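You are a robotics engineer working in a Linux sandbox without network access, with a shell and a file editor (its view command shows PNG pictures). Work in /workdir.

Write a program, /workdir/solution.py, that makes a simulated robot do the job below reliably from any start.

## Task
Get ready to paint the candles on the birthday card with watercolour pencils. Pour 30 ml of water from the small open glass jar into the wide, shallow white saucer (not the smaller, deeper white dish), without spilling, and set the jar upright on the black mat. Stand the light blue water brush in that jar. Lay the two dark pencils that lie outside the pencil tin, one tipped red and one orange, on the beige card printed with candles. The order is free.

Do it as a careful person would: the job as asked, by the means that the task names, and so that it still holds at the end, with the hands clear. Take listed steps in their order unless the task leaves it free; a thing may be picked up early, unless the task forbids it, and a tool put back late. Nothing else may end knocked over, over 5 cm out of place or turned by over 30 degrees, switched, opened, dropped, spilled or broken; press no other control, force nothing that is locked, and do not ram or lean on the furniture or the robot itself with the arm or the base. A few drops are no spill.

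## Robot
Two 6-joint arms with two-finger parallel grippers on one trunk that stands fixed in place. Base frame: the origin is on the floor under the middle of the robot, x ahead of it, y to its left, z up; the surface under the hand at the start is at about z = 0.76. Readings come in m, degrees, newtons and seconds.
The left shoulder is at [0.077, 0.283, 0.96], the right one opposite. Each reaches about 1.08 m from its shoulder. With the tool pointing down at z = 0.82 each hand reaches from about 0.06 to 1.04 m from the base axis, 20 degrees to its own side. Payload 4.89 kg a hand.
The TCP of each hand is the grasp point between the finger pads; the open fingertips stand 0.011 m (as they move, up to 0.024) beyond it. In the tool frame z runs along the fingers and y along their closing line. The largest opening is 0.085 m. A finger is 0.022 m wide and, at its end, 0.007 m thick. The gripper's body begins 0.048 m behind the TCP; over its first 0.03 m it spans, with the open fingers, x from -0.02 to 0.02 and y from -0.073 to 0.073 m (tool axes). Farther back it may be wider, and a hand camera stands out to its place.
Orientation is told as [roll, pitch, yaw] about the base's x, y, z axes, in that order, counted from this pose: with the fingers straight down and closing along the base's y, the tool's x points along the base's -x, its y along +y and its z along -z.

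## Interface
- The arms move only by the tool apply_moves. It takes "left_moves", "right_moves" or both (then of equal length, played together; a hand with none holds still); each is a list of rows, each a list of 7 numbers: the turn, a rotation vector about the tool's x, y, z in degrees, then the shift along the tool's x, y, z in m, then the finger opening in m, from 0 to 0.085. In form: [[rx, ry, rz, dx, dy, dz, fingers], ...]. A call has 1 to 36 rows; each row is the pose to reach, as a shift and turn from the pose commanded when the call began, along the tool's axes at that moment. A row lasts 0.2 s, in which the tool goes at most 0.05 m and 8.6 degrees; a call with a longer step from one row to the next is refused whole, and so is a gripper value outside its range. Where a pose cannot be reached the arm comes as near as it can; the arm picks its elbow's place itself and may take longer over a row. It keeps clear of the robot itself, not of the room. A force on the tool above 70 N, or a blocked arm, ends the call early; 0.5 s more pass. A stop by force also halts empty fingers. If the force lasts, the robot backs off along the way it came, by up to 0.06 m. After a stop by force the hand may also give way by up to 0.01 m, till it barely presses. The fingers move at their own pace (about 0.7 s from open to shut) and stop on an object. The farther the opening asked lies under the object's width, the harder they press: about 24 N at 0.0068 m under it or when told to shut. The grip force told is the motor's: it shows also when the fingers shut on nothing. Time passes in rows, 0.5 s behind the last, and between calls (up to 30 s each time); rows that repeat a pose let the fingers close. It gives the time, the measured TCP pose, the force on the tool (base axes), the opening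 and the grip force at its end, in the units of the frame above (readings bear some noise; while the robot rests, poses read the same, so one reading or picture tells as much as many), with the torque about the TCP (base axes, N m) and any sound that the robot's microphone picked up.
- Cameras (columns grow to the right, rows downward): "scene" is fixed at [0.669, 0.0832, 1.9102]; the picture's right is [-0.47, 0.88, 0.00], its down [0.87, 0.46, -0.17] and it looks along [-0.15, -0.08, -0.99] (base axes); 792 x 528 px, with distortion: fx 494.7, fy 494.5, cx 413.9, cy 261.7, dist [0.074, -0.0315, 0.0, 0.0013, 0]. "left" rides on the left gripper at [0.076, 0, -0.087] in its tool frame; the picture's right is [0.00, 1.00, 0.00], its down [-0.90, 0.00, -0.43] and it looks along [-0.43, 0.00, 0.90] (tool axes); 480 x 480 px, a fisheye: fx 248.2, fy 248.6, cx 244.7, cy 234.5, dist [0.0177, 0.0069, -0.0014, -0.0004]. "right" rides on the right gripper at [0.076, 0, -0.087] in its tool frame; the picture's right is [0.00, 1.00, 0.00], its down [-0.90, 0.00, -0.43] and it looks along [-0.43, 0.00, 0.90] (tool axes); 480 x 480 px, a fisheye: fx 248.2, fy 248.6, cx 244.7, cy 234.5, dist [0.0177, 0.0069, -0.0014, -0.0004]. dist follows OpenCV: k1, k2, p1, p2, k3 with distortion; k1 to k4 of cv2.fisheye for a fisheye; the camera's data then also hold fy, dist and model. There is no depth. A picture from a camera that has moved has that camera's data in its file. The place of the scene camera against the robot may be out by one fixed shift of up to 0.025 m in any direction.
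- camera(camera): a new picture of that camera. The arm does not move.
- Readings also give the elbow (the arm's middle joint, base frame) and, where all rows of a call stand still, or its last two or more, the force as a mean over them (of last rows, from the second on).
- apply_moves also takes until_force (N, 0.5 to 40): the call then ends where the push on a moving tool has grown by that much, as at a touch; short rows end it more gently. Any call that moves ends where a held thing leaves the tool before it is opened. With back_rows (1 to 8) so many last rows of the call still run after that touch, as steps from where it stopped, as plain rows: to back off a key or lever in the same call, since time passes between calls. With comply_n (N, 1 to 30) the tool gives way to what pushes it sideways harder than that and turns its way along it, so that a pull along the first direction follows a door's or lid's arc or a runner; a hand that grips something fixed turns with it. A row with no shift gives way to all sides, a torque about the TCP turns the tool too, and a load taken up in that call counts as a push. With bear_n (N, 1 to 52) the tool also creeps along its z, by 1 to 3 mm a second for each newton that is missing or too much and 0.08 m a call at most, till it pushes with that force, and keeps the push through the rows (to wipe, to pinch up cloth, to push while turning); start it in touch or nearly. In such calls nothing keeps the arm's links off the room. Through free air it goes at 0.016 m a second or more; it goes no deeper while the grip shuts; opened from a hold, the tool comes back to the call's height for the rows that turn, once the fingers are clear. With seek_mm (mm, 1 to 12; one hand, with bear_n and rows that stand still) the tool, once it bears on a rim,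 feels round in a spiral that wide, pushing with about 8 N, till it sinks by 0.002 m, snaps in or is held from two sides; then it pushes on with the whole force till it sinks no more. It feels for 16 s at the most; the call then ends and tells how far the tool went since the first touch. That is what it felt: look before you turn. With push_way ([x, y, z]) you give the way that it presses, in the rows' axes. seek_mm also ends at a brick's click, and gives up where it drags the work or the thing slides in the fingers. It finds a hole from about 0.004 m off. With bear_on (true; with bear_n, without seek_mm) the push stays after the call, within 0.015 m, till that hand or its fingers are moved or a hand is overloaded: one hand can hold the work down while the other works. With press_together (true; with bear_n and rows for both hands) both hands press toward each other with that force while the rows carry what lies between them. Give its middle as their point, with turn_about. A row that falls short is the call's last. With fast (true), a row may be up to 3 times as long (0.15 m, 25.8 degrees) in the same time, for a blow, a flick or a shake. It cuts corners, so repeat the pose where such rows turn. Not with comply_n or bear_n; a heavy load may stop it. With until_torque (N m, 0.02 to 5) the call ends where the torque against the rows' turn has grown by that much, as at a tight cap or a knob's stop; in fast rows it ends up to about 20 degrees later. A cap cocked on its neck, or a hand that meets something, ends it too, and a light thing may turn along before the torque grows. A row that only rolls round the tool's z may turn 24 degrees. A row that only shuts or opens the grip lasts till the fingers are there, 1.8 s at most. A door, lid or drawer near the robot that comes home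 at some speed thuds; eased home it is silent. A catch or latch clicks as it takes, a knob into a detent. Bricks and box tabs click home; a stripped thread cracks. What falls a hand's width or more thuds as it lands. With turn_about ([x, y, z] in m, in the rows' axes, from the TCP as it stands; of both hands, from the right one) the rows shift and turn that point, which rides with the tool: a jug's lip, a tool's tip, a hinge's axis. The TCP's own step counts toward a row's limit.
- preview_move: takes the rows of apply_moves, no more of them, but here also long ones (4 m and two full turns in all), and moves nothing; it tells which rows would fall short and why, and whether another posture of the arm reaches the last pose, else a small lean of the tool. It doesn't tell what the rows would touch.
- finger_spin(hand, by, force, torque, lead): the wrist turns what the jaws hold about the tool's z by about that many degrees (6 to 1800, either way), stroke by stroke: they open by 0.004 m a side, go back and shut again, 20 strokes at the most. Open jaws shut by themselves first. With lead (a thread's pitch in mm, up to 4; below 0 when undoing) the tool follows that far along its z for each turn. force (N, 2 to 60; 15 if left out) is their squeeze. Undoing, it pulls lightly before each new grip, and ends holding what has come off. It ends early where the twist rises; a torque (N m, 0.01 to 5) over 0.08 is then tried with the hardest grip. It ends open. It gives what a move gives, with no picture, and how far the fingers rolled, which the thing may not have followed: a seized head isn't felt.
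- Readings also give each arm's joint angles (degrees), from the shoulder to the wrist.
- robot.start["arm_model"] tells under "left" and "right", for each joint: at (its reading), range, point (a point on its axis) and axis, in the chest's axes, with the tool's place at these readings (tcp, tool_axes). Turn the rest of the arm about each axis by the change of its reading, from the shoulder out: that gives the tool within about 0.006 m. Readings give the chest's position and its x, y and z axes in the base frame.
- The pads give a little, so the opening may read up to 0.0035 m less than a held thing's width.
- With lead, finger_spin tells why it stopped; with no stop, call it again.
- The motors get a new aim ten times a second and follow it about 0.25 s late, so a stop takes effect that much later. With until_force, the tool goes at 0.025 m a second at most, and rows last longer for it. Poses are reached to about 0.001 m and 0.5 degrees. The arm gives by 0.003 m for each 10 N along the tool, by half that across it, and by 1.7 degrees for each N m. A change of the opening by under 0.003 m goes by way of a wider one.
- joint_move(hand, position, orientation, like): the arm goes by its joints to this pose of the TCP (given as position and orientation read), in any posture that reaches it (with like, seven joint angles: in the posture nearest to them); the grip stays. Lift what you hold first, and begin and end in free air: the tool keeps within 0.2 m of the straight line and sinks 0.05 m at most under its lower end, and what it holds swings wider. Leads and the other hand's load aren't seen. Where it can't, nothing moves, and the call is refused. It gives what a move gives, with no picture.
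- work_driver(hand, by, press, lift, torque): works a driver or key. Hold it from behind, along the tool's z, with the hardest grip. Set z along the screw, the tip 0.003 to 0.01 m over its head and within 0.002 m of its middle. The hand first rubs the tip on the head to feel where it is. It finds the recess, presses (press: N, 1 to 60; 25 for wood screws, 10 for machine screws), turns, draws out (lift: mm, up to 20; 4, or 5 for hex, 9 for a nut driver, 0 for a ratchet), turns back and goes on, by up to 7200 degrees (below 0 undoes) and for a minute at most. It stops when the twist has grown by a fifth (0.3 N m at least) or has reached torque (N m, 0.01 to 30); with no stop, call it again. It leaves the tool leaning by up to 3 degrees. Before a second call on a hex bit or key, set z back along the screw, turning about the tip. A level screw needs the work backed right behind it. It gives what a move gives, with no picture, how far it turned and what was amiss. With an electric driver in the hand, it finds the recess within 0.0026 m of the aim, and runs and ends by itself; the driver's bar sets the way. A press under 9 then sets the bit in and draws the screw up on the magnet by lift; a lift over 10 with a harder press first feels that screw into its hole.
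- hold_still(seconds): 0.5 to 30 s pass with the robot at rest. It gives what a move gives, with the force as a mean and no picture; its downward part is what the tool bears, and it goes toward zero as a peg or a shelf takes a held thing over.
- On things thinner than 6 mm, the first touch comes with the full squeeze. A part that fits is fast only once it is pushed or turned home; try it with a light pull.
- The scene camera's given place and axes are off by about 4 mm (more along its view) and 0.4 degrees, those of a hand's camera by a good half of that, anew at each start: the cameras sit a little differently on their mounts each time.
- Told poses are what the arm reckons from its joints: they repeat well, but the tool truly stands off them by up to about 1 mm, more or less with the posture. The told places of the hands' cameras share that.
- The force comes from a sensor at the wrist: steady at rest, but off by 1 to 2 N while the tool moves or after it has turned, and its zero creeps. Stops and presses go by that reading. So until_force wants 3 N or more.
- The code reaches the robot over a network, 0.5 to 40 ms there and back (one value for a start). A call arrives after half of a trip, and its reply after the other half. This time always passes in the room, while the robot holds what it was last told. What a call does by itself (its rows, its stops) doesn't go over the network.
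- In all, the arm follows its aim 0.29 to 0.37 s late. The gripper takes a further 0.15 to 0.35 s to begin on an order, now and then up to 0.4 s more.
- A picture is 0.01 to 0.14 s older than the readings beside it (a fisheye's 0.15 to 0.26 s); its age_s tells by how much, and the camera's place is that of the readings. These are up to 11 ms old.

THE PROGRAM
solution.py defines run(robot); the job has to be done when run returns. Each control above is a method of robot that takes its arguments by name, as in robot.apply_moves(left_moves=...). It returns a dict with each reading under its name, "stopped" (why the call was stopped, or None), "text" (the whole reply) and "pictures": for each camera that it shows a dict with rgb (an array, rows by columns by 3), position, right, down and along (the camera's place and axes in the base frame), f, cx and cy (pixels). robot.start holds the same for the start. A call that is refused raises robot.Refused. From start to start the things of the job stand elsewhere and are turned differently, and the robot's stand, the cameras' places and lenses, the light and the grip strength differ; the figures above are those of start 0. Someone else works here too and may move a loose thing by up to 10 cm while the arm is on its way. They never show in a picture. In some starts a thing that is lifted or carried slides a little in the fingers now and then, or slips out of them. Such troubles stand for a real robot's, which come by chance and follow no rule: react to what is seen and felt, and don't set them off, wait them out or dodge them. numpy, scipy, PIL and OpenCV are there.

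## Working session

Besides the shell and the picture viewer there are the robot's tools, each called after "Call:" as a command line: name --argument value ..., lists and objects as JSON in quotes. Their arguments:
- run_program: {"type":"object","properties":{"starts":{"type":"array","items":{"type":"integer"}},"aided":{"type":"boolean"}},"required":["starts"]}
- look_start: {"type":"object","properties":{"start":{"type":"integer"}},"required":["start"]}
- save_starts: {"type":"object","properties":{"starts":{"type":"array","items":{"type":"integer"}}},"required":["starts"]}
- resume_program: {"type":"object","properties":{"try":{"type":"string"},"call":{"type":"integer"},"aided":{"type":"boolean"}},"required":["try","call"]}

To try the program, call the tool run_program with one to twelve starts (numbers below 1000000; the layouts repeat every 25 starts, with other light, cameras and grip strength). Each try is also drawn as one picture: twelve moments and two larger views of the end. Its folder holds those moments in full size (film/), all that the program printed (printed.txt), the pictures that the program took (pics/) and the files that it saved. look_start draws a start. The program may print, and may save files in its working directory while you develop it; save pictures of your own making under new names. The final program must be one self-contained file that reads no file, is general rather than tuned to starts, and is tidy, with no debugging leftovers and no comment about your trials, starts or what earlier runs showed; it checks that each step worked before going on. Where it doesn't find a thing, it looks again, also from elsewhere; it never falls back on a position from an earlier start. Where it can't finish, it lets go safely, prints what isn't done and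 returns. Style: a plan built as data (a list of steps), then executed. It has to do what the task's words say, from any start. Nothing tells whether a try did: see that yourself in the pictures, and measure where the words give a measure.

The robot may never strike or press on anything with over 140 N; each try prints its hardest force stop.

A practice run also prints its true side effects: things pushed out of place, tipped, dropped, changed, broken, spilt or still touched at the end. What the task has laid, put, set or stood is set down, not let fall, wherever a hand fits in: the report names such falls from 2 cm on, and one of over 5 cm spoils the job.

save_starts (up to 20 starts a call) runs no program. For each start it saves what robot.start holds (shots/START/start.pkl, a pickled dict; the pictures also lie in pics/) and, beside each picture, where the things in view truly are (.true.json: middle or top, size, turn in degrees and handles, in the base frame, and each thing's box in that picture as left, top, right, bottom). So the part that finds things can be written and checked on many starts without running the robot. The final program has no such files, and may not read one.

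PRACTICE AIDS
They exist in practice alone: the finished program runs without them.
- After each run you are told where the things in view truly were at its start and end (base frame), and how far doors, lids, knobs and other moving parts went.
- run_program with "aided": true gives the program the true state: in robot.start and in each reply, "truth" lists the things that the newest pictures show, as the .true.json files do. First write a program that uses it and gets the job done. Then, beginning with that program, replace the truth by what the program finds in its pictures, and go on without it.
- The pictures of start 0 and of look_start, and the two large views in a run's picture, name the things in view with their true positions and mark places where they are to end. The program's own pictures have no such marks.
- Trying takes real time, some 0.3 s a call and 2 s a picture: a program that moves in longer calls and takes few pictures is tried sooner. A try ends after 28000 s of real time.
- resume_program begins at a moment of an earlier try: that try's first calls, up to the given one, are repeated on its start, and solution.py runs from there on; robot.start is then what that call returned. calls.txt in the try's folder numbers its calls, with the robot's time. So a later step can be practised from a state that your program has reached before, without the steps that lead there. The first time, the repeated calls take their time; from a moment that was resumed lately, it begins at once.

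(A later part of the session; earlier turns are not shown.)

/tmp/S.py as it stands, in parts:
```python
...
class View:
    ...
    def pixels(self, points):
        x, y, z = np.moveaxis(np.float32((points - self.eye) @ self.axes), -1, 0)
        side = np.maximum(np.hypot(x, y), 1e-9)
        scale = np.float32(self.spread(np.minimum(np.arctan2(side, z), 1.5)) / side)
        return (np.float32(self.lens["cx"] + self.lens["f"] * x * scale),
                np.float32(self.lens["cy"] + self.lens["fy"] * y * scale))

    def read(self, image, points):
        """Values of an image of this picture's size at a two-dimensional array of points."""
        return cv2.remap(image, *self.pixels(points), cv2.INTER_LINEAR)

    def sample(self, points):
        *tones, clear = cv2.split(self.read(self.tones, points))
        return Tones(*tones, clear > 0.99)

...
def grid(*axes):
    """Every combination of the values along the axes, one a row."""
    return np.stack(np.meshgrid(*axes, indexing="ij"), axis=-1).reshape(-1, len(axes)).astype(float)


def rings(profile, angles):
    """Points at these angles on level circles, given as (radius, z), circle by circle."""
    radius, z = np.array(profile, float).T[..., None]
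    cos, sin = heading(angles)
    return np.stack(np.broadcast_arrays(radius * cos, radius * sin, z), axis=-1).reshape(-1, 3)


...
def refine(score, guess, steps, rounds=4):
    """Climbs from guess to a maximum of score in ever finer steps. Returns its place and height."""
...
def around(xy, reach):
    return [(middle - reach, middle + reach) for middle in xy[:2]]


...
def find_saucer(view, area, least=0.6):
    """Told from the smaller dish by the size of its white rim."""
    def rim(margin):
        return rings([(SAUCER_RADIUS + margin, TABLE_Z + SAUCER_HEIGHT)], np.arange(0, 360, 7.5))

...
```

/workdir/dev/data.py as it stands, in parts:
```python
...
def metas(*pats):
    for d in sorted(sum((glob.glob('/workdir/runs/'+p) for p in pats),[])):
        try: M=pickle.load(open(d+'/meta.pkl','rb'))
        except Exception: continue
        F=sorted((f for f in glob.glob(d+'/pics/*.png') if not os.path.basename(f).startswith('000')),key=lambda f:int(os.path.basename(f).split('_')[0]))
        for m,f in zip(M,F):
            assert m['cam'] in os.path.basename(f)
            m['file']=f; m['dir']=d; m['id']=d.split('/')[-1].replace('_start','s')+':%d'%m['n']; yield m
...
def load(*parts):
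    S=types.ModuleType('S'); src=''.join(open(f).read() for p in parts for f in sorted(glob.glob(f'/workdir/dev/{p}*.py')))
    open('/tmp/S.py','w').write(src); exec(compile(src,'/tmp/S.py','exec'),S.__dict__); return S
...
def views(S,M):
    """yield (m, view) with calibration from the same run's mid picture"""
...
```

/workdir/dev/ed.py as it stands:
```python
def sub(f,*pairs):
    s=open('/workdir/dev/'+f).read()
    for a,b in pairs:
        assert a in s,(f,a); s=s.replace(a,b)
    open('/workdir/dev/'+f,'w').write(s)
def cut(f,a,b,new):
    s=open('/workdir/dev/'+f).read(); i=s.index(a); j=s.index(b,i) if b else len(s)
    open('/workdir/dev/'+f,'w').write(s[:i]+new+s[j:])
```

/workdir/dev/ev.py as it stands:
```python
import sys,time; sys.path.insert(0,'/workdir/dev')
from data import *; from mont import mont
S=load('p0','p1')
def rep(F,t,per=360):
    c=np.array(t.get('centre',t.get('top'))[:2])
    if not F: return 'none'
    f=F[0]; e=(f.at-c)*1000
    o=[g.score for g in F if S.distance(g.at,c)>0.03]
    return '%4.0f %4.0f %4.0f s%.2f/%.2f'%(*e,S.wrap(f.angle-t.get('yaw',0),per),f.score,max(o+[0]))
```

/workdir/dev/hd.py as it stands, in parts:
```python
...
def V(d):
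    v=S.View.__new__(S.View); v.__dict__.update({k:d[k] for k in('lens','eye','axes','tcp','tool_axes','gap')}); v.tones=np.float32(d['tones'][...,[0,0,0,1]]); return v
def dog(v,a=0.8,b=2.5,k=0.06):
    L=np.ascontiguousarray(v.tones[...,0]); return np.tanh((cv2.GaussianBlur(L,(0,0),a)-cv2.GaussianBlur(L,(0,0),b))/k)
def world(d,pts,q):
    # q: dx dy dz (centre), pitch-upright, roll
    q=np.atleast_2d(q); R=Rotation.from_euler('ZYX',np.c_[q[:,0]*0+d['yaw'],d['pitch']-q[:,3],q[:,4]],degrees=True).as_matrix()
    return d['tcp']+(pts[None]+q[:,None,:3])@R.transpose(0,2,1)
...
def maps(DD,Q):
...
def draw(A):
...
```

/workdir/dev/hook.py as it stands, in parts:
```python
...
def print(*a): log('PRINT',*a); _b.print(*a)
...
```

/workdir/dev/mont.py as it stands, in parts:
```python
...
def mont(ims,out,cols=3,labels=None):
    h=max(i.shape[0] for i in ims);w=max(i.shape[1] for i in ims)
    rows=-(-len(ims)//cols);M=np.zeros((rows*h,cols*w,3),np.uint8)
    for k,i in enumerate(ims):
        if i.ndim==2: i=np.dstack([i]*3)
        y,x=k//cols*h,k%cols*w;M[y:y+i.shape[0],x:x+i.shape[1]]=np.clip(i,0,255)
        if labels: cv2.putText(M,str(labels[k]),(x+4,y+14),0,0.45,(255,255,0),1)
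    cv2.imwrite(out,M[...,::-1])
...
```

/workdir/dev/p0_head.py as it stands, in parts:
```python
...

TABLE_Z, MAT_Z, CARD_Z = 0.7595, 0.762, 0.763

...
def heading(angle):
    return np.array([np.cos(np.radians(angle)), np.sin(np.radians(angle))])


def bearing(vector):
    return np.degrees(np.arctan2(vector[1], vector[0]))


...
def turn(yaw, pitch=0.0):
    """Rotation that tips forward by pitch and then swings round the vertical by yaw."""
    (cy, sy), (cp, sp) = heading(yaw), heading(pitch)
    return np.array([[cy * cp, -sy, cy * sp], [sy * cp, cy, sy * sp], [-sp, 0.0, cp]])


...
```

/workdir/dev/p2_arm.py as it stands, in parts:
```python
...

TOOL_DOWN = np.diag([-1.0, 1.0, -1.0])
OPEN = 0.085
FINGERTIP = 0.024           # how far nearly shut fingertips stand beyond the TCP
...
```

View /workdir/v/m.png

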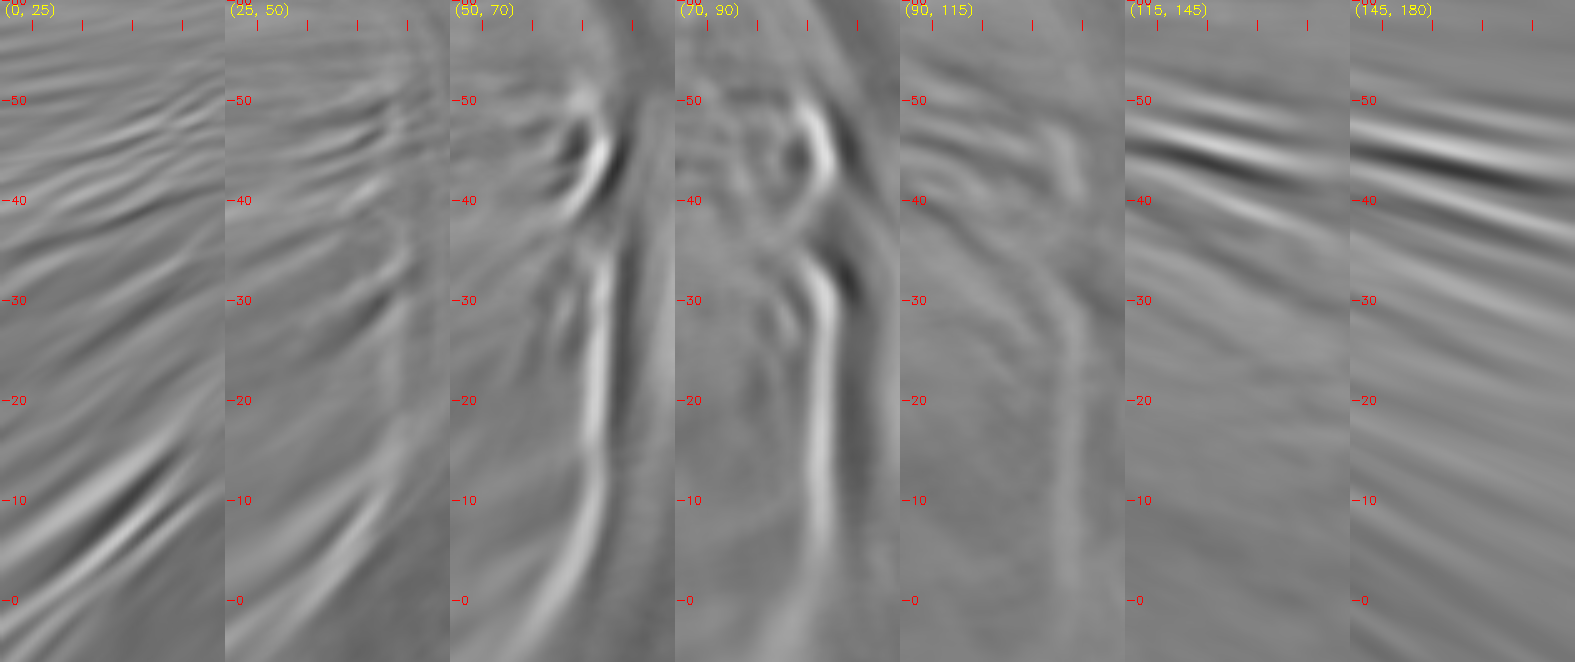

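```bash
cd /workdir; cat > dev/t.py <<'E'
from hd import *
DD=[d for d in D if abs(d['tilt']-(d['pitch']-d['p0']))<1.1 and d['id'].startswith(('012'))][::2]+[d for d in D if d['id'].startswith('011')][::4]; print(len(DD))
Q=np.array([np.r_[d['foot'],d['p0'],0] for d in DD]); Q0=Q.copy()
pr=np.array([(30,1),(35,6),(37,12),(37,31),(34,36),(34,39),(37,44),(36,50),(33,52),(30,50),(29,40)])/1000
s=np.r_[0,np.cumsum(np.hypot(*np.diff(pr,axis=0).T))]; t=np.arange(0,s[-1],0.0004); prof=np.c_[np.interp(t,s,pr[:,0]),np.interp(t,s,pr[:,1])]
ang=np.arange(6,180,12.); P=S.rings(prof,180+np.r_[ang,-ang]).reshape(len(prof),2,-1,3)
ok=((t<s[8])[:,None,None]&(ang<95)|(t>s[6])[:,None,None]&(ang>80))&np.ones((1,2,1),bool)
VS=[V(d) for d in DD]; IM=[dog(v) for v in VS]
for v in VS: v.tones=None
for it in range(5):
    A=np.array([v.read(im,world(d,P.reshape(-1,3),q))[0] for d,q,v,im in zip(DD,Q,VS,IM)])
    if it==0: A=A[[i for i,d in enumerate(DD) if d['id'].startswith('011s16')]].mean(0,keepdims=True)*0.5+A.mean(0)
    W=A.mean(0).reshape(len(prof),2,-1); W=(W+W[:,::-1])/2*ok
    top=np.abs(W)>np.percentile(np.abs(W),75); pts,w=P[top],W[top]; sc=[]
    for i,(d,v,im) in enumerate(zip(DD,VS,IM)):
        f=lambda q:v.read(im,world(d,pts,q))@w/np.abs(w).sum()
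        c=Q0[i]+S.grid(np.arange(-3,4)/1000,[Q[i,1]-Q0[i,1]],np.arange(-5,6)/2000,[0],[0])
        Q[i],x=S.refine(f,c[np.argmax(f(c))],[0.0005,0.0005,0.0003,0,0],2); sc.append(x)
    Q[:,:3]-=(Q-Q0)[:,:3].mean(0); print(it,np.percentile(sc,[5,50,95]).round(2),((Q-Q0).std(0)*1000).round(1))
pickle.dump(([d['id'] for d in DD],Q),open('/tmp/Q.pkl','wb'))
A=maps(DD,Q); np.save('/tmp/A.npy',A); draw(A)
E
time python dev/t.py
```

```text
160
0 [0.36 0.5  0.64] [0.6 0.6 0.6 0.  0. ]
1 [0.41 0.66 0.76] [0.5 0.6 0.7 0.  0. ]
2 [0.39 0.66 0.76] [0.6 0.6 0.7 0.  0. ]
3 [0.39 0.66 0.76] [0.6 0.6 0.7 0.  0. ]
4 [0.39 0.66 0.76] [0.6 0.6 0.7 0.  0. ]
real	0m39.529s
user	0m53.012s
sys	0m4.277s
```

View /workdir/v/m.png

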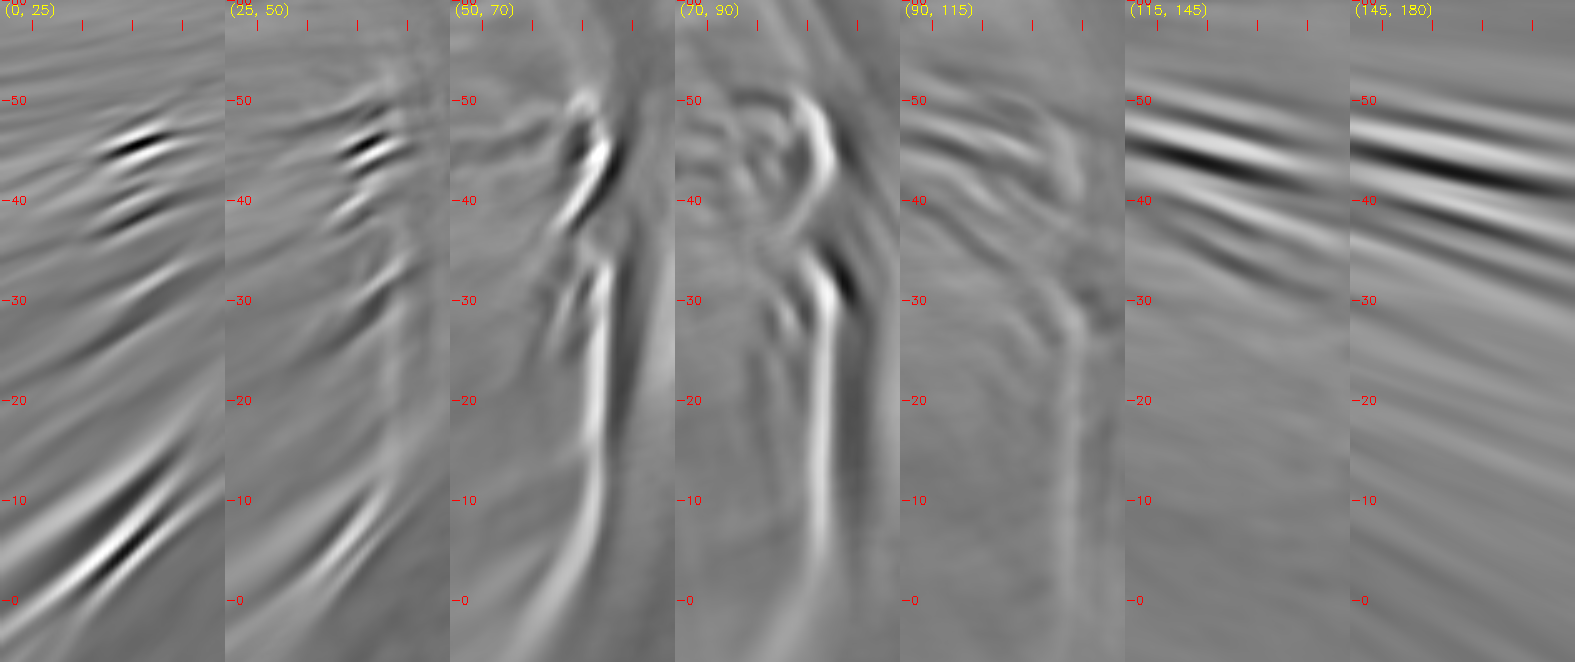

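```bash
cd /workdir; cat > dev/t.py <<'E'
from hd import *
ids,Q=pickle.load(open('/tmp/Q.pkl','rb')); by={d['id']:d for d in D}; DD=[by[i] for i in ids]
VS=[V(d) for d in DD]; IM=[dog(v) for v in VS]
for v in VS: v.tones=None
L=[(33.5,45.5,0,45,-1),(34,44.5,0,45,1),(33.5,46.7,0,45,1),(34,48.5,15,50,-1),(33,38.3,0,35,-1),(33.3,39.5,0,55,1),(36,32,0,55,1),(30.5,5.5,0,25,1),(31.5,5,0,22,-1),(31.5,3.5,0,25,1),(33,5.5,30,48,1),
 (36,8,60,75,1),(36.5,20,62,78,1),(37,31,58,80,1),(36.8,44.5,58,80,1),(35,41,55,72,1),(35.3,49.5,65,85,1),(34.5,45,58,75,-1),(30,43.5,120,180,-1),(30,46,115,180,1),(31,40,130,180,1),(31,48,125,180,-1),(31,50,125,180,1),(35,52,110,180,-1)]
for r,z,a,b,s in L:
    prof=S.grid(r+np.arange(-2.5,2.6,0.25),z+np.arange(-1.5,1.6,0.1))/1000; ang=np.linspace(a,b,13)[1::2]; P=S.rings(prof,180+np.r_[ang,-ang])
    A=np.array([v.read(im,world(d,P,q).reshape(len(prof),-1,3)).mean(1) for d,q,v,im in zip(DD,Q,VS,IM)])*s; k=A.mean(0).argmax()
    print((*(prof[k]*1000).round(2).tolist(),a,b,s),A[:,k].mean().round(2),A[:,k].std().round(2))
E
time python dev/t.py
```

```text
(36.0, 45.8, 0, 45, -1) 0.89 0.22
(36.5, 44.8, 0, 45, 1) 0.85 0.18
(35.5, 46.6, 0, 45, 1) 0.8 0.33
(36.5, 48.6, 15, 50, -1) 0.31 0.2
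(35.5, 38.4, 0, 35, -1) 0.52 0.34
(34.55, 39.8, 0, 55, 1) 0.59 0.26
(37.5, 32.3, 0, 55, 1) 0.46 0.27
(31.75, 4.5, 0, 25, 1) 0.89 0.18
(34.0, 4.7, 0, 22, -1) 0.76 0.51
(31.75, 4.5, 0, 25, 1) 0.89 0.18
(33.0, 4.7, 30, 48, 1) 0.68 0.25
(36.0, 9.5, 60, 75, 1) 0.61 0.4
(36.5, 21.5, 62, 78, 1) 0.93 0.15
(37.0, 31.3, 58, 80, 1) 0.89 0.15
(36.8, 44.8, 58, 80, 1) 0.98 0.05
(36.0, 42.5, 55, 72, 1) 0.88 0.21
(36.05, 48.0, 65, 85, 1) 0.77 0.28
(34.0, 45.5, 58, 75, -1) 0.55 0.4
(30.0, 43.6, 120, 180, -1) 0.72 0.28
(32.5, 45.6, 115, 180, 1) 0.57 0.38
(32.5, 39.7, 130, 180, 1) 0.55 0.38
(33.25, 47.2, 125, 180, -1) 0.29 0.42
(33.5, 48.8, 125, 180, 1) 0.3 0.45
(35.5, 50.5, 110, 180, -1) 0.11 0.38
real	0m5.587s
user	0m4.824s
sys	0m0.911s
```

```bash
cd /workdir; python - <<'E'
import sys; sys.path.insert(0,'dev')
from ed import *
cut('t.py','L=[','for r,z,a,b,s','''L=[(36.5,48.6,15,50,-1),(35.5,38.4,0,35,-1),(34,4.7,0,22,-1),(35,4,0,25,1),(36,4.5,25,50,1),(37,28,15,50,-1),(36.3,15,62,78,1),(36.8,26,62,78,1),(34,33.5,72,88,1),(32.5,45.6,115,180,1),(33,7.5,0,25,-1),(31,50.5,60,90,-1)]\n''')
sub('t.py',('-1.5,1.6','-1,1.1'))
E
python dev/t.py
```

```text
(37.25, 49.0, 15, 50, -1) 0.33 0.19
(35.75, 38.5, 0, 35, -1) 0.53 0.34
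(34.0, 4.7, 0, 22, -1) 0.76 0.51
(32.5, 5.0, 0, 25, 1) 0.86 0.2
(33.5, 5.4, 25, 50, 1) 0.65 0.24
(34.5, 27.1, 15, 50, -1) 0.32 0.32
(36.05, 16.0, 62, 78, 1) 0.88 0.21
(36.55, 25.0, 62, 78, 1) 0.93 0.15
(36.0, 32.5, 72, 88, 1) 0.68 0.23
(33.5, 45.3, 115, 180, 1) 0.59 0.37
(35.5, 6.5, 0, 25, -1) 0.63 0.57
(28.5, 50.6, 60, 90, -1) 0.23 0.34
```

```bash
cd /workdir; cat > dev/p1c_jar.py <<'E'
# The arcs that show on the jar from close by: radius and height in mm, from what angle to what angle
# on either side of the point nearest to the camera, and how bright (dark, if negative).
JAR_ARCS = [(31.8, 4.5, 0, 25, 2), (34.0, 4.7, 0, 22, -1), (33.0, 4.7, 30, 48, 1),              # foot
            (36.0, 9.5, 60, 75, 1), (36.5, 21.5, 62, 78, 1),                                    # wall
            (37.0, 31.3, 58, 80, 1), (37.5, 32.3, 0, 55, 1), (36.0, 32.5, 72, 88, 1),           # shoulder
            (35.7, 38.5, 0, 35, -1), (34.6, 39.8, 0, 55, 1), (36.0, 42.5, 55, 72, 1),           # neck
            (36.5, 44.8, 0, 45, 2), (36.0, 45.8, 0, 45, -2), (35.5, 46.6, 0, 45, 1),            # near rim
            (36.8, 44.8, 58, 80, 1), (34.0, 45.5, 58, 75, -1), (36.0, 48.0, 65, 85, 1),         # its sides
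            (30.0, 43.6, 120, 180, -2), (33.0, 45.5, 115, 180, 1), (32.5, 39.7, 130, 180, 1)]   # far rim
NEAR_RIM = np.array([-0.036, 0, 0.046])
Seat = namedtuple("Seat", "foot pitch roll score")


def jar_in_hand(view, guess):
    """How the jar sits in the hand: its foot from the TCP (in the axes of the hand's yaw, with the
    jar upright), the hand's pitch at which it is upright, and how far it leans sideways."""
    light = np.ascontiguousarray(view.tones[..., 0])
    lines = np.tanh((cv2.GaussianBlur(light, (0, 0), 0.8) - cv2.GaussianBlur(light, (0, 0), 2.5)) / 0.06)
    shape = np.vstack([rings([(radius, z)], 180 + np.outer([1, -1], np.linspace(start, end, 9)[1::2]).ravel())
                       for radius, z, start, end, _ in JAR_ARCS]) / 1000 - NEAR_RIM
    weights = np.repeat([arc[-1] for arc in JAR_ARCS], 8)
    hand = view.tool_axes @ TOOL_DOWN
    eye = (view.eye - view.tcp) @ hand

    def placed(fits):
        """Fits are (distance and dip of the near rim from the camera, its y, pitch, roll)."""
        far, dip, y, pitch, roll = fits.T
        run, fall = far * heading(dip)
        axes = Rotation.from_euler("YX", np.column_stack([-pitch, roll]), degrees=True).as_matrix()
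        return np.column_stack([eye[0] + run, y, eye[2] - fall]), axes

    def score(fits, some=slice(None)):
        rims, axes = placed(fits)
        points = (view.tcp + rims @ hand.T)[:, None] + shape[some] @ (hand @ axes).transpose(0, 2, 1)
        return view.read(lines, points) @ weights[some] / np.abs(weights[some]).sum()

    def best_of(fits, count):
        scores = np.concatenate([score(part, slice(0, None, 3)) for part in np.array_split(fits, 30)])
        starts = fits[np.argsort(-scores)[:count]]
        return max((refine(score, start, [0.001, 0.15, 0.0005, 1, 1], 3) for start in starts), key=lambda fit: fit[1])

    x, y, z = turn(0, -guess.pitch) @ (guess.foot + NEAR_RIM) - eye
    fit, match = best_of(grid(np.hypot(x, z) + np.arange(-3, 4) * 0.0015, bearing([x, -z]) + np.arange(-9, 10) * 0.3,
                              y + eye[1] + np.arange(-2, 3) * 0.001, guess.pitch + np.arange(-2, 3), [guess.roll]), 4)
    if match < 0.6:
        wide = grid(np.arange(0.05, 0.12, 0.002), np.arange(28, 68, 0.35), guess.pitch + np.arange(-16, 17, 2))
        fit, match = max((fit, match), best_of(np.insert(wide, [2, 3], [0, guess.roll], axis=1), 25),
                         key=lambda fit: fit[1])
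    rims, axes = placed(fit[None])
    return Seat(turn(0, fit[3]) @ (rims[0] - axes[0] @ NEAR_RIM), fit[3], fit[4], match)


E
python - <<'E'
import sys; sys.path.insert(0,'/workdir/dev')
from ed import *
sub('p2_arm.py',('TOOL_DOWN = np.diag([-1.0, 1.0, -1.0])\n',''))
sub('p0_head.py',('TABLE_Z, MAT_Z','TOOL_DOWN = np.diag([-1.0, 1.0, -1.0])     # the tool\'s axes at zero roll, pitch and yaw\nTABLE_Z, MAT_Z'))
E
cat > dev/t_seat.py <<'E'
from hd import *
E=[]
for d in D:
    if d['first']: g=S.Seat(np.array([0,0,S.MAT_Z-d['tcp'][2]]),d['pitch'],0,1)
    t=time.time(); g=S.jar_in_hand(V(d),g); t=time.time()-t
    if d['first']: bias=g.pitch-d['pitch']; rb=g.roll
    c=S.turn(0,d['p0']-g.pitch)@(g.foot+[0,-0.026*np.sin(np.radians(g.roll)),0.026])-[0,0,0.026]; e=(c-d['foot'])*1000
    tl=np.hypot(d['pitch']-g.pitch,g.roll); te=tl-d['tilt']; E.append((*e,te,g.pitch-d['p0'],g.pitch-d['p0']-bias,g.score,t,d['tilt'],abs(d['tilt']-d['pitch']+d['p0'])))
    if abs(e).max()>2.6 or abs(te)>1.5 or g.score<0.45: print(d['id'][-14:],d['tag'][-8:],(d['foot']*1000).round(),'p0 %.0f'%d['p0'],'tilt',d['tilt'],'| err',e.round(),'pitch %.1f roll %.1f s%.2f'%(d['pitch']-g.pitch,g.roll,g.score))
E=np.array(E); np.set_printoptions(precision=2,suppress=True); print(np.percentile(E,[2,16,50,84,98],axis=0)); print(np.percentile(E[(E[:,8]>20)&(E[:,9]<0.6)],[2,16,50,84,98],axis=0))
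E
time python dev/t_seat.py
```

```text
003_lift_r.pkl lift [ -1.  -1. -56.] p0 -35 tilt 0 | err [ 6. -0. -1.] pitch 0.4 roll -0.2 s0.53
9/004_grip.pkl grip [  1.  -1. -23.] p0 -30 tilt 0 | err [ 1.  1. -3.] pitch 0.0 roll 0.0 s0.75
/005_lift1.pkl lift1 [  1.  -1. -23.] p0 -30 tilt 0 | err [ 1.  1. -3.] pitch 0.3 roll 0.5 s0.75
/006_lift2.pkl lift2 [  1.  -0. -23.] p0 -30 tilt 0 | err [ 1.  0. -4.] pitch 0.3 roll 0.5 s0.73
/007_lift3.pkl lift3 [  1.   0. -22.] p0 -30 tilt 0 | err [ 1.  0. -4.] pitch -0.0 roll 0.5 s0.72
08_carried.pkl carried [  0.   0. -24.] p0 -30 tilt 4 | err [-1.  0. -3.] pitch 3.3 roll 2.8 s0.68
t9/009_a35.pkl a35 [ -1.  -0. -25.] p0 -30 tilt 38 | err [ 3.  0. -2.] pitch 36.0 roll 2.2 s0.57
rt9/010_aA.pkl aA [ -1.  -0. -24.] p0 -30 tilt 55 | err [ 3. -0. -2.] pitch 52.8 roll 2.8 s0.68
9/011_held.pkl held [ -1.  -0. -24.] p0 -30 tilt 55 | err [ 3. -0. -2.] pitch 52.3 roll 2.5 s0.66
9/012_back.pkl back [ -0.  -0. -24.] p0 -30 tilt 4 | err [-1.  0. -3.] pitch 3.7 roll 2.5 s0.66
/007_lift3.pkl lift3 [ -1.   0. -23.] p0 -30 tilt 1 | err [-2.  0.  3.] pitch -1.7 roll 0.2 s0.71
t10/010_aA.pkl aA [  2.   1. -25.] p0 -30 tilt 59 | err [-0. -0.  3.] pitch 58.3 roll 1.8 s0.63
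0/011_held.pkl held [  2.   1. -25.] p0 -30 tilt 58 | err [-0. -0.  3.] pitch 58.3 roll 2.0 s0.65
0/012_back.pkl back [  4.   1. -24.] p0 -30 tilt 4 | err [-2.  0.  3.] pitch -3.7 roll 3.8 s0.71
008s9:45 pour40 [  7.  -0. -46.] p0 -25 tilt 40 | err [ 7. -1. -8.] pitch 44.3 roll -0.8 s0.52
011s2:33 ur_water [  1.  -1. -22.] p0 -25 tilt 0 | err [ 3.  1. -1.] pitch -0.2 roll 0.0 s0.76
011s2:67 ur_water [  0.  -0. -22.] p0 -25 tilt 50 | err [ 3.  1. -1.] pitch 50.0 roll -0.2 s0.67
012s28:200 carry [  7.   1. -51.] p0 -21 tilt 3 | err [ 4.  2. -9.] pitch 8.5 roll 1.8 s0.59
012s28:202 carry [  7.   2. -55.] p0 -21 tilt 4 | err [ 3.  1. -8.] pitch 6.1 roll 4.2 s0.62
012s28:223 carry [  4.   1. -39.] p0 -23 tilt 5 | err [-2.  0.  0.] pitch -2.9 roll 1.8 s0.68
012s28:293 carry [  5.   1. -24.] p0 -27 tilt 0 | err [-1. -0.  1.] pitch -1.6 roll 0.0 s0.72
012s28:382 grip [  4.   0. -29.] p0 -30 tilt 0 | err [-1.  0.  1.] pitch -1.8 roll -0.5 s0.73
012s28:384 lift [  4.   0. -29.] p0 -30 tilt 0 | err [-1.  0.  0.] pitch -1.6 roll -0.5 s0.72
012s28:388 carry [ 23.   4. -54.] p0 -30 tilt 9 | err [11. -3. -1.] pitch -15.4 roll 1.5 s0.37
012s28:390 saucer [ 23.   5. -55.] p0 -30 tilt 9 | err [ 3. -4. -9.] pitch 1.0 roll 3.8 s0.44
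012s28:395 tilt [ 23.   5. -55.] p0 -30 tilt 54 | err [11. -4. -7.] pitch 44.9 roll 2.5 s0.36
012s28:402 carry [ 23.   5. -54.] p0 -30 tilt 9 | err [-19.  -2.  18.] pitch -14.5 roll 6.0 s0.40
012s36:310 grip [  1.   1. -26.] p0 -31 tilt 0 | err [-1. -1.  2.] pitch -1.5 roll -0.5 s0.79
012s36:332 carry [  0.   0. -26.] p0 -31 tilt 0 | err [ 0. -1.  1.] pitch -1.9 roll -0.5 s0.78
012s36:360 tilt [  6.   1. -25.] p0 -34 tilt 50 | err [ 1. -1.  2.] pitch 47.9 roll -1.2 s0.53
012s36:367 carry [  6.   0. -25.] p0 -34 tilt 0 | err [-1. -1. -0.] pitch 1.7 roll -0.2 s0.66
012s38:210 carry [ -1.  -0. -42.] p0 -19 tilt 0 | err [ 1. -1. -4.] pitch 3.2 roll -1.5 s0.59
012s38:214 carry [ -1.   1. -42.] p0 -19 tilt 0 | err [ 0. -1. -3.] pitch 2.4 roll -1.8 s0.60
012s38:264 grip [  8.   1. -24.] p0 -33 tilt 0 | err [-1. -1. -1.] pitch 1.5 roll -0.5 s0.69
012s38:266 lift [  8.   0. -24.] p0 -33 tilt 0 | err [-1.  0. -1.] pitch 1.5 roll -0.5 s0.71
012s38:268 carry [  8.   0. -24.] p0 -33 tilt 0 | err [-0. -0. -1.] pitch 1.4 roll -0.5 s0.71
012s38:277 tilt [  8.  -0. -25.] p0 -33 tilt 43 | err [ 2. -1. -2.] pitch 45.5 roll -0.5 s0.46
012s38:388 tilt [  5.   1. -29.] p0 -34 tilt 54 | err [ 3. -1.  0.] pitch 52.2 roll -0.2 s0.52
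[[-1.63 -1.28 -3.39 -1.27 -3.21 -3.14  0.53  0.09  0.    0.  ]
 [-0.77 -0.66 -0.77  0.   -0.5  -0.5   0.69  0.1   0.    0.  ]
 [-0.02 -0.01  0.12  0.35  0.    0.    0.8   0.12  0.    0.1 ]
 [ 0.92  0.56  0.65  0.7   0.5   0.25  0.86  0.14  9.    0.9 ]
 [ 2.73  1.14  1.53  1.81  3.4   2.97  0.89  1.28 50.    4.89]]
[[-1.08 -1.57 -7.   -2.07 -2.63 -1.5   0.46  0.09 25.    0.  ]
 [-0.17 -0.94 -1.   -0.5  -0.25 -0.63  0.61  0.1  26.    0.  ]
 [ 0.91 -0.34  0.2   0.08  0.    0.    0.71  0.12 40.    0.2 ]
 [ 1.57  0.5   0.9   0.38  0.63  0.5   0.81  0.67 50.    0.3 ]
 [ 7.    0.81  1.62  2.34  1.97  2.7   0.85  1.29 54.    0.4 ]]
real	1m28.918s
user	1m23.144s
sys	0m5.444s
```

```bash
cd /workdir; cat > dev/t.py <<'E'
from hd import *
E=[]
for d in D:
    if d['first']: g=g0=S.jar_in_hand(V(d),S.Seat(np.array([0,0,S.MAT_Z-d['tcp'][2]]),d['pitch'],0,1))
    if d['tilt']<35 or d['foot'][2]<-0.035: continue
    g=S.jar_in_hand(V(d),g0); rim=lambda g:S.turn(0,-g.pitch)@(g.foot+S.NEAR_RIM)
    E.append((d['pitch']-d['tilt'],d['tilt'],d['pitch']-g.pitch-d['tilt'],d['pitch']-d['p0']-d['tilt'],g.score,*((rim(g)-rim(g0))@S.turn(0,46)*1000)[::2]))
np.set_printoptions(precision=1,suppress=True); E=np.array(sorted(E)); E[:,4]*=100; print(E)
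E
time python dev/t.py
```

```text
[[-34.3  54.   -1.8  -0.3  51.6   3.3  -0.3]
 [-33.7  50.    8.4  -0.1  53.4   1.8   4.6]
 [-33.5  43.    2.5  -0.3  46.    3.5   0.6]
 [-33.3  55.   -5.2  -3.2  57.9   2.1  -1.7]
 [-33.2  55.   -2.2  -3.2  67.9   0.5   0.3]
 [-33.2  47.   -1.2  -0.2  60.6   1.2   0.1]
 [-33.1  38.   -4.8  -3.   47.9   4.1  -1.9]
 [-31.2  47.   -0.6  -0.4  59.7   2.2   0.4]
 [-31.   43.   -1.1  -0.4  66.9   1.    0.5]
 [-29.9  35.    0.1   0.1  59.7  -0.9  -0. ]
 [-29.   59.   -0.7   1.   62.9   3.4  -1.5]
 [-28.   58.    0.3   2.   64.7   3.4  -1.6]
 [-27.2  49.   -0.9   1.1  69.2   0.7   0. ]
 [-26.9  43.   -0.5   0.   68.8   1.    0.4]
 [-25.4  38.   -0.5  -0.5  77.    1.8  -0. ]
 [-25.2  40.   -0.5   0.   69.4  -0.3   1.3]
 [-25.1  40.   -0.6   0.1  67.2  -0.8   0. ]
 [-25.1  50.    0.    0.   67.2  -0.5   0.1]
 [-25.1  50.    0.1   0.1  74.6  -0.3   0.6]
 [-25.   40.    0.    0.   70.8  -0.    0. ]
 [-25.   45.   -0.4   0.1  75.2   0.5   0.2]
 [-24.9  45.   -0.    0.2  63.7  -0.5  -0.1]
 [-24.9  50.    0.2   0.2  72.6   0.2   0.2]
 [-24.9  50.    0.3   0.3  72.7  -0.1   1. ]
 [-24.8  50.   -0.3   0.2  75.5   0.   -0.1]
 [-24.7  37.    0.3   0.3  72.2   0.7   0.2]
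 [-24.6  47.   -0.6   0.4  68.9   0.7   0.2]
 [-24.5  47.   -0.6   0.4  71.1   1.3   0. ]
 [-24.4  36.    0.7   1.9  70.    0.5  -1.9]
 [-24.2  54.   -0.3  -0.1  76.2   0.2   0.3]
 [-22.3  50.   -0.1  -0.1  70.6  -0.    0.4]
 [-21.1  36.    0.1   2.3  70.4  -0.5  -0.5]
 [-20.7  55.   -0.2  -1.   56.4  -1.5  -1.1]
 [-20.4  47.    0.2   0.2  67.3   1.2   0.5]
 [-19.8  38.    0.3  -0.2  70.7   0.    0.4]
 [-19.5  43.   -0.    3.7  60.2   0.8  -2.5]
 [-18.1  43.    0.5  -0.3  59.5   0.2   0.5]
 [-16.2  38.    0.5   0.3  62.8   0.   -0.2]
 [-16.1  50.    0.1   0.1  64.7   0.2   0.1]]
real	0m23.656s
user	0m21.436s
sys	0m2.133s
```

```bash
cd /workdir; cat > dev/t.py <<'E'
from ev import *
ims=[];lab=[]
for d in ('012*36','012*37','012*38','012*28'):
    M=[m for m in metas(d) if m['tag']=='hover2']; M=[M[i] for i in (5,6,7,8,10,11)] if d!='012*28' else [m for m in metas('012*37') if m['tag']=='dish']
    for m,v in views(S,M):
        c=np.array(m['truth']['water jar' if m['tag']!='dish' else 'mixing saucer']['centre']); u,w=v.pixels(c+[0,0,0.005])
        ims.append(cv2.resize(cv2.getRectSubPix(v.rgb,(130,130),(float(u),float(w))),None,fx=2.2,fy=2.2,interpolation=cv2.INTER_CUBIC)*1.2); lab.append('%s %.0f'%(m['id'],m['most']))
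mont(ims,'/workdir/v/m.png',6,lab)
E
time python dev/t.py
```

```text
real	0m3.978s
user	0m3.082s
sys	0m0.434s
```

View /workdir/v/m.png

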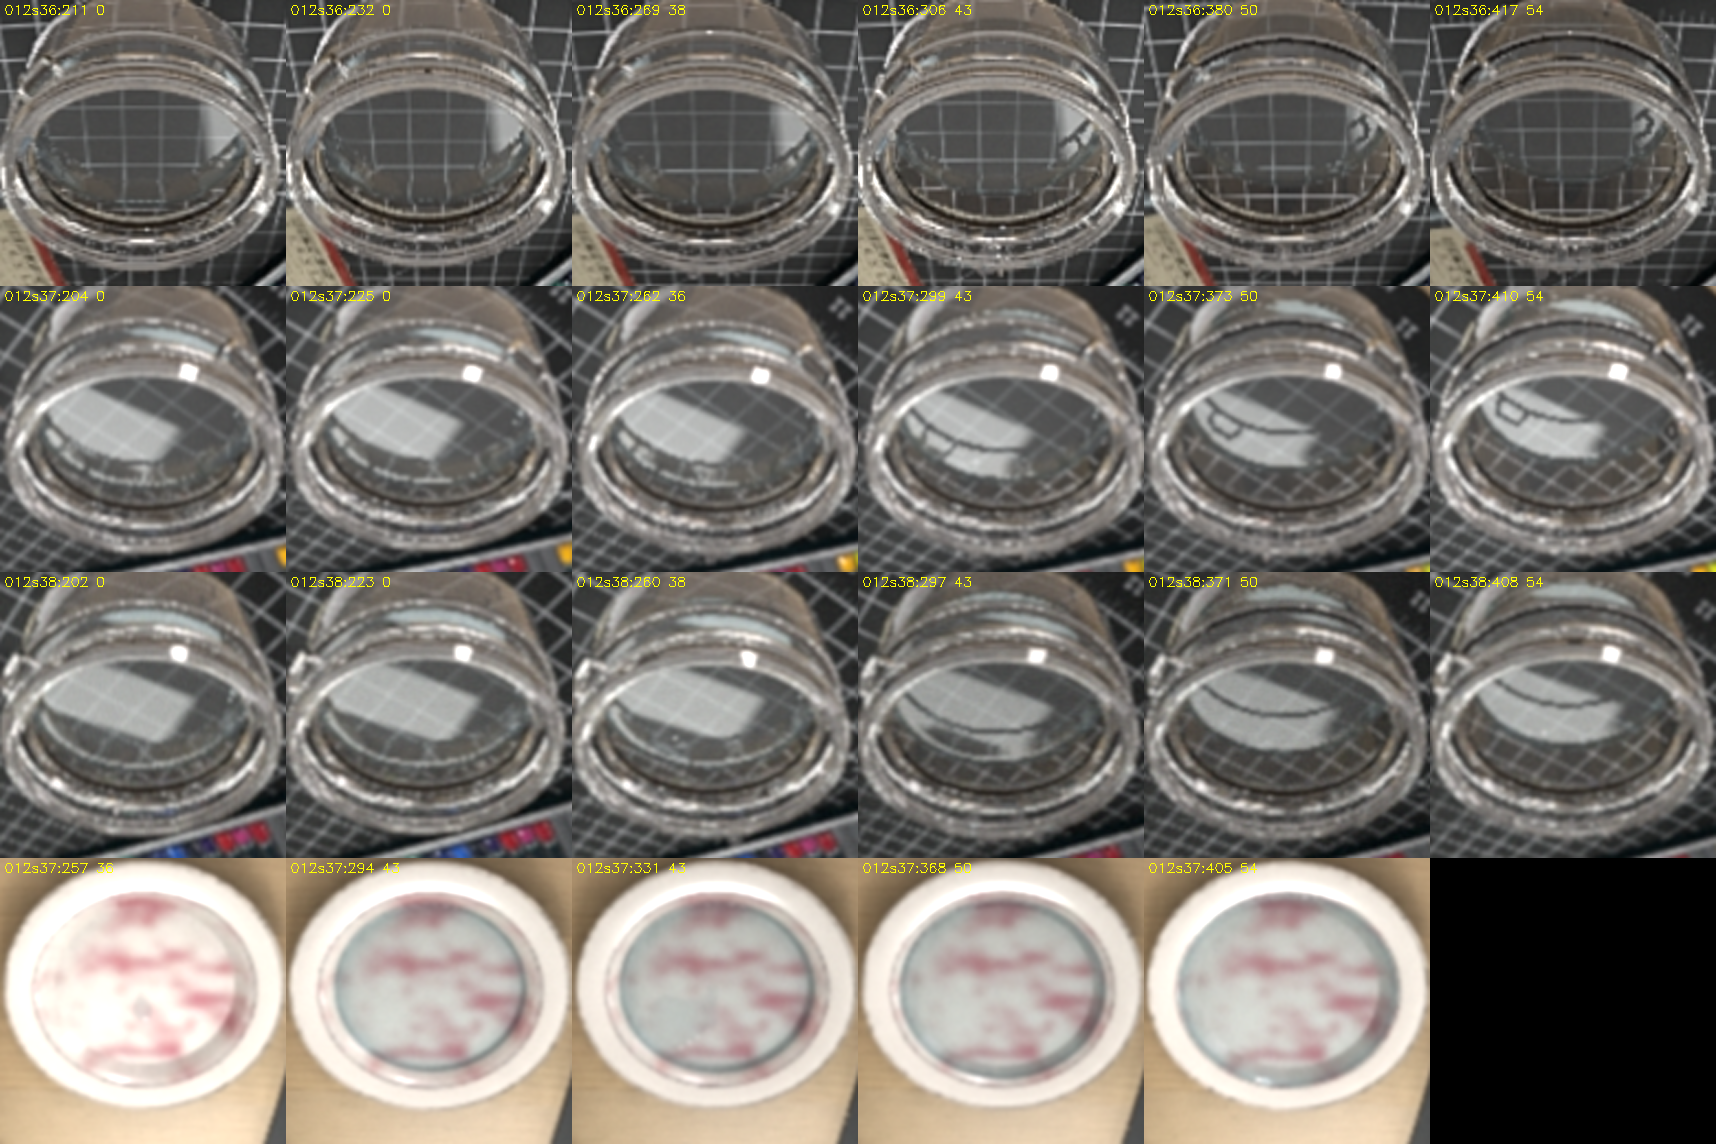

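```bash
cd /workdir; cat > dev/t.py <<'E'
from ev import *
np.set_printoptions(linewidth=200); rs=np.arange(30,54,1.)/1000; print(' '*16,(rs*1000).astype(int))
for d in ('012*36','012*37','012*38','012*28'):
    M=[m for m in metas(d) if m['tag']=='dish']
    for m,v in views(S,[M[0],M[1],M[3]]):
        s=S.find_saucer(v,S.around(m['truth']['mixing saucer']['centre'],0.02))[0]
        t=v.sample(S.rings([(r,0.771) for r in rs],np.arange(0,360,5)).reshape(len(rs),-1,3)+[*s.at,0])
        f=lambda a:' '.join('%2d'%round(100*x) for x in np.median(a,1)-np.median(a,1).min())
        print(m['id'],'%2.0f'%m['most'],'L ',f(t.light),'%.2f'%s.score); print(' '*13,'W ',f(t.warmth));  print(' '*13,'R ',f(t.redness))
E
time python dev/t.py
```

```text
                 [30 31 32 33 34 35 36 37 38 39 40 41 42 43 44 45 46 47 48 49 50 51 52 53]
012s36:264 38 L   9  9  9  8  5  3  3  2  2  1  0  1  2  4  2  3  4 17 20 20 19 18 17 17 0.99
              W   3  2  2  1  1  1  1  2  2  3  2  2  3  2  2  1  1  0  0  0  0  0  0  0
              R   4  3  3  2  2  2  2  2  2  2  2  3  3  2  2  2  1  0  0  0  0  0  0  0
012s36:301 43 L  22 23 24 22 19 12  9  3  0  4 11 20 28 29 29 32 31 41 46 47 46 45 44 45 1.00
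              W   7  7  5  4  3  2  1  0  0  2  6  9 10 11 10 10 10  9  9  9  9  9  9  9
              R   6  6  5  4  3  2  1  0  0  2  4  7  8  9  8  8  8  7  6  6  6  6  6  6
012s36:375 50 L  24 25 25 25 24 20 15 13 11  6  2  0  5 18 27 33 33 41 47 49 49 47 46 47 1.00
              W   8  8  7  6  5  5  5  4  3  2  1  0  2  6  9 10 10 10 10  9 10 10 10 10
              R   7  7  6  5  4  4  4  4  2  1  0  0  2  5  7  8  8  7  7  7  7  7  7  7
012s37:257 36 L  10 11 11 10  9  6  5  4  4  3  0  0  2  2  3  6  9 15 19 20 19 18 17 18 0.98
              W   4  3  2  2  2  2  2  2  2  2  2  2  3  2  2  1  1  0  0  0  0  0  0  0
              R   5  4  3  3  2  2  3  3  3  3  2  3  3  3  3  2  1  1  0  0  0  0  0  0
012s37:294 43 L  15 15 15 14  9  6  0  4  4  4 11 15 18 21 21 24 27 34 38 40 39 38 37 37 0.98
              W   6  5  4  2  2  1  0  1  2  5  8  9 10 10 10  8  8  8  8  8  8  8  8  8
              R   6  5  3  2  2  1  0  1  2  4  6  7  8  8  8  7  6  6  5  5  5  5  5  5
012s37:368 50 L  23 24 24 23 22 19 16 13  9  5  1  0 11 21 28 32 36 43 47 48 48 46 45 45 0.98
              W   7  6  5  5  4  4  3  2  1  0  0  2  5  7  9  9  9  9  9  9  9  9  9  9
              R   6  6  5  4  4  3  2  2  1  0  0  2  4  6  7  7  7  6  6  6  6  6  6  6
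012s38:255 38 L   6  5  5  6  5  3  1  2  2  3  0  0  2  3  6  4  8 13 16 18 18 18 17 17 0.99
              W   2  2  2  1  1  1  2  2  2  2  3  3  3  2  1  1  1  0  0  0  0  0  0  0
              R   3  3  3  2  2  2  2  2  2  2  3  3  3  3  2  2  1  0  0  0  0  0  0  0
012s38:292 43 L  13 13 12 11  7  4  0  4  6  7 13 14 21 22 24 24 27 33 37 38 39 39 38 38 0.98
              W   5  4  3  2  1  1  0  1  3  6  8  9  9  9  9  8  8  8  8  8  8  8  8  8
              R   4  4  3  2  1  0  0  1  3  5  6  7  8  8  8  7  6  6  5  5  5  5  5  5
012s38:366 50 L  25 25 25 26 24 21 15 12 10  4  0  2 15 24 34 34 35 41 44 46 47 47 46 46 0.98
              W   6  6  5  5  4  4  3  2  1  0  0  2  5  8  9  9  9  9  9  8  9  9  9  9
              R   6  5  5  4  4  3  2  2  1  0  0  2  4  7  7  7  7  6  6  6  6  6  6  6
012s28:262 36 L  10 12 12 12  9  6  5  4  4  2  0  1  2  3  4  4  5 12 17 19 18 18 18 17 0.98
              W   5  3  2  2  2  2  2  3  3  3  3  3  2  2  2  1  1  0  0  0  0  0  0  0
              R   5  4  3  2  2  2  3  3  3  3  3  3  3  3  2  2  1  1  0  0  0  0  0  0
012s28:299 43 L  17 18 18 17 12  8  5  0  5  4 11 15 23 24 23 24 26 33 37 40 40 39 39 39 0.99
              W   5  5  3  2  2  1  0  0  1  3  7  8  9  9  9  8  8  7  7  7  7  8  8  7
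              R   6  5  4  3  2  1  1  0  1  3  6  7  8  8  8  8  7  6  6  6  6  6  6  6
012s28:373 50 L  25 26 26 26 25 21 16 13 10  6  0  3 15 25 29 31 34 41 46 47 47 47 47 46 0.99
              W   7  6  6  5  4  4  3  2  1  0  0  2  5  8  9  9  9  9  9  9  9  9  9  9
              R   6  6  5  5  4  3  3  2  1  0  0  2  5  7  8  8  7  7  6  6  6  6  6  6
real	0m4.432s
user	0m3.122s
sys	0m0.364s
```

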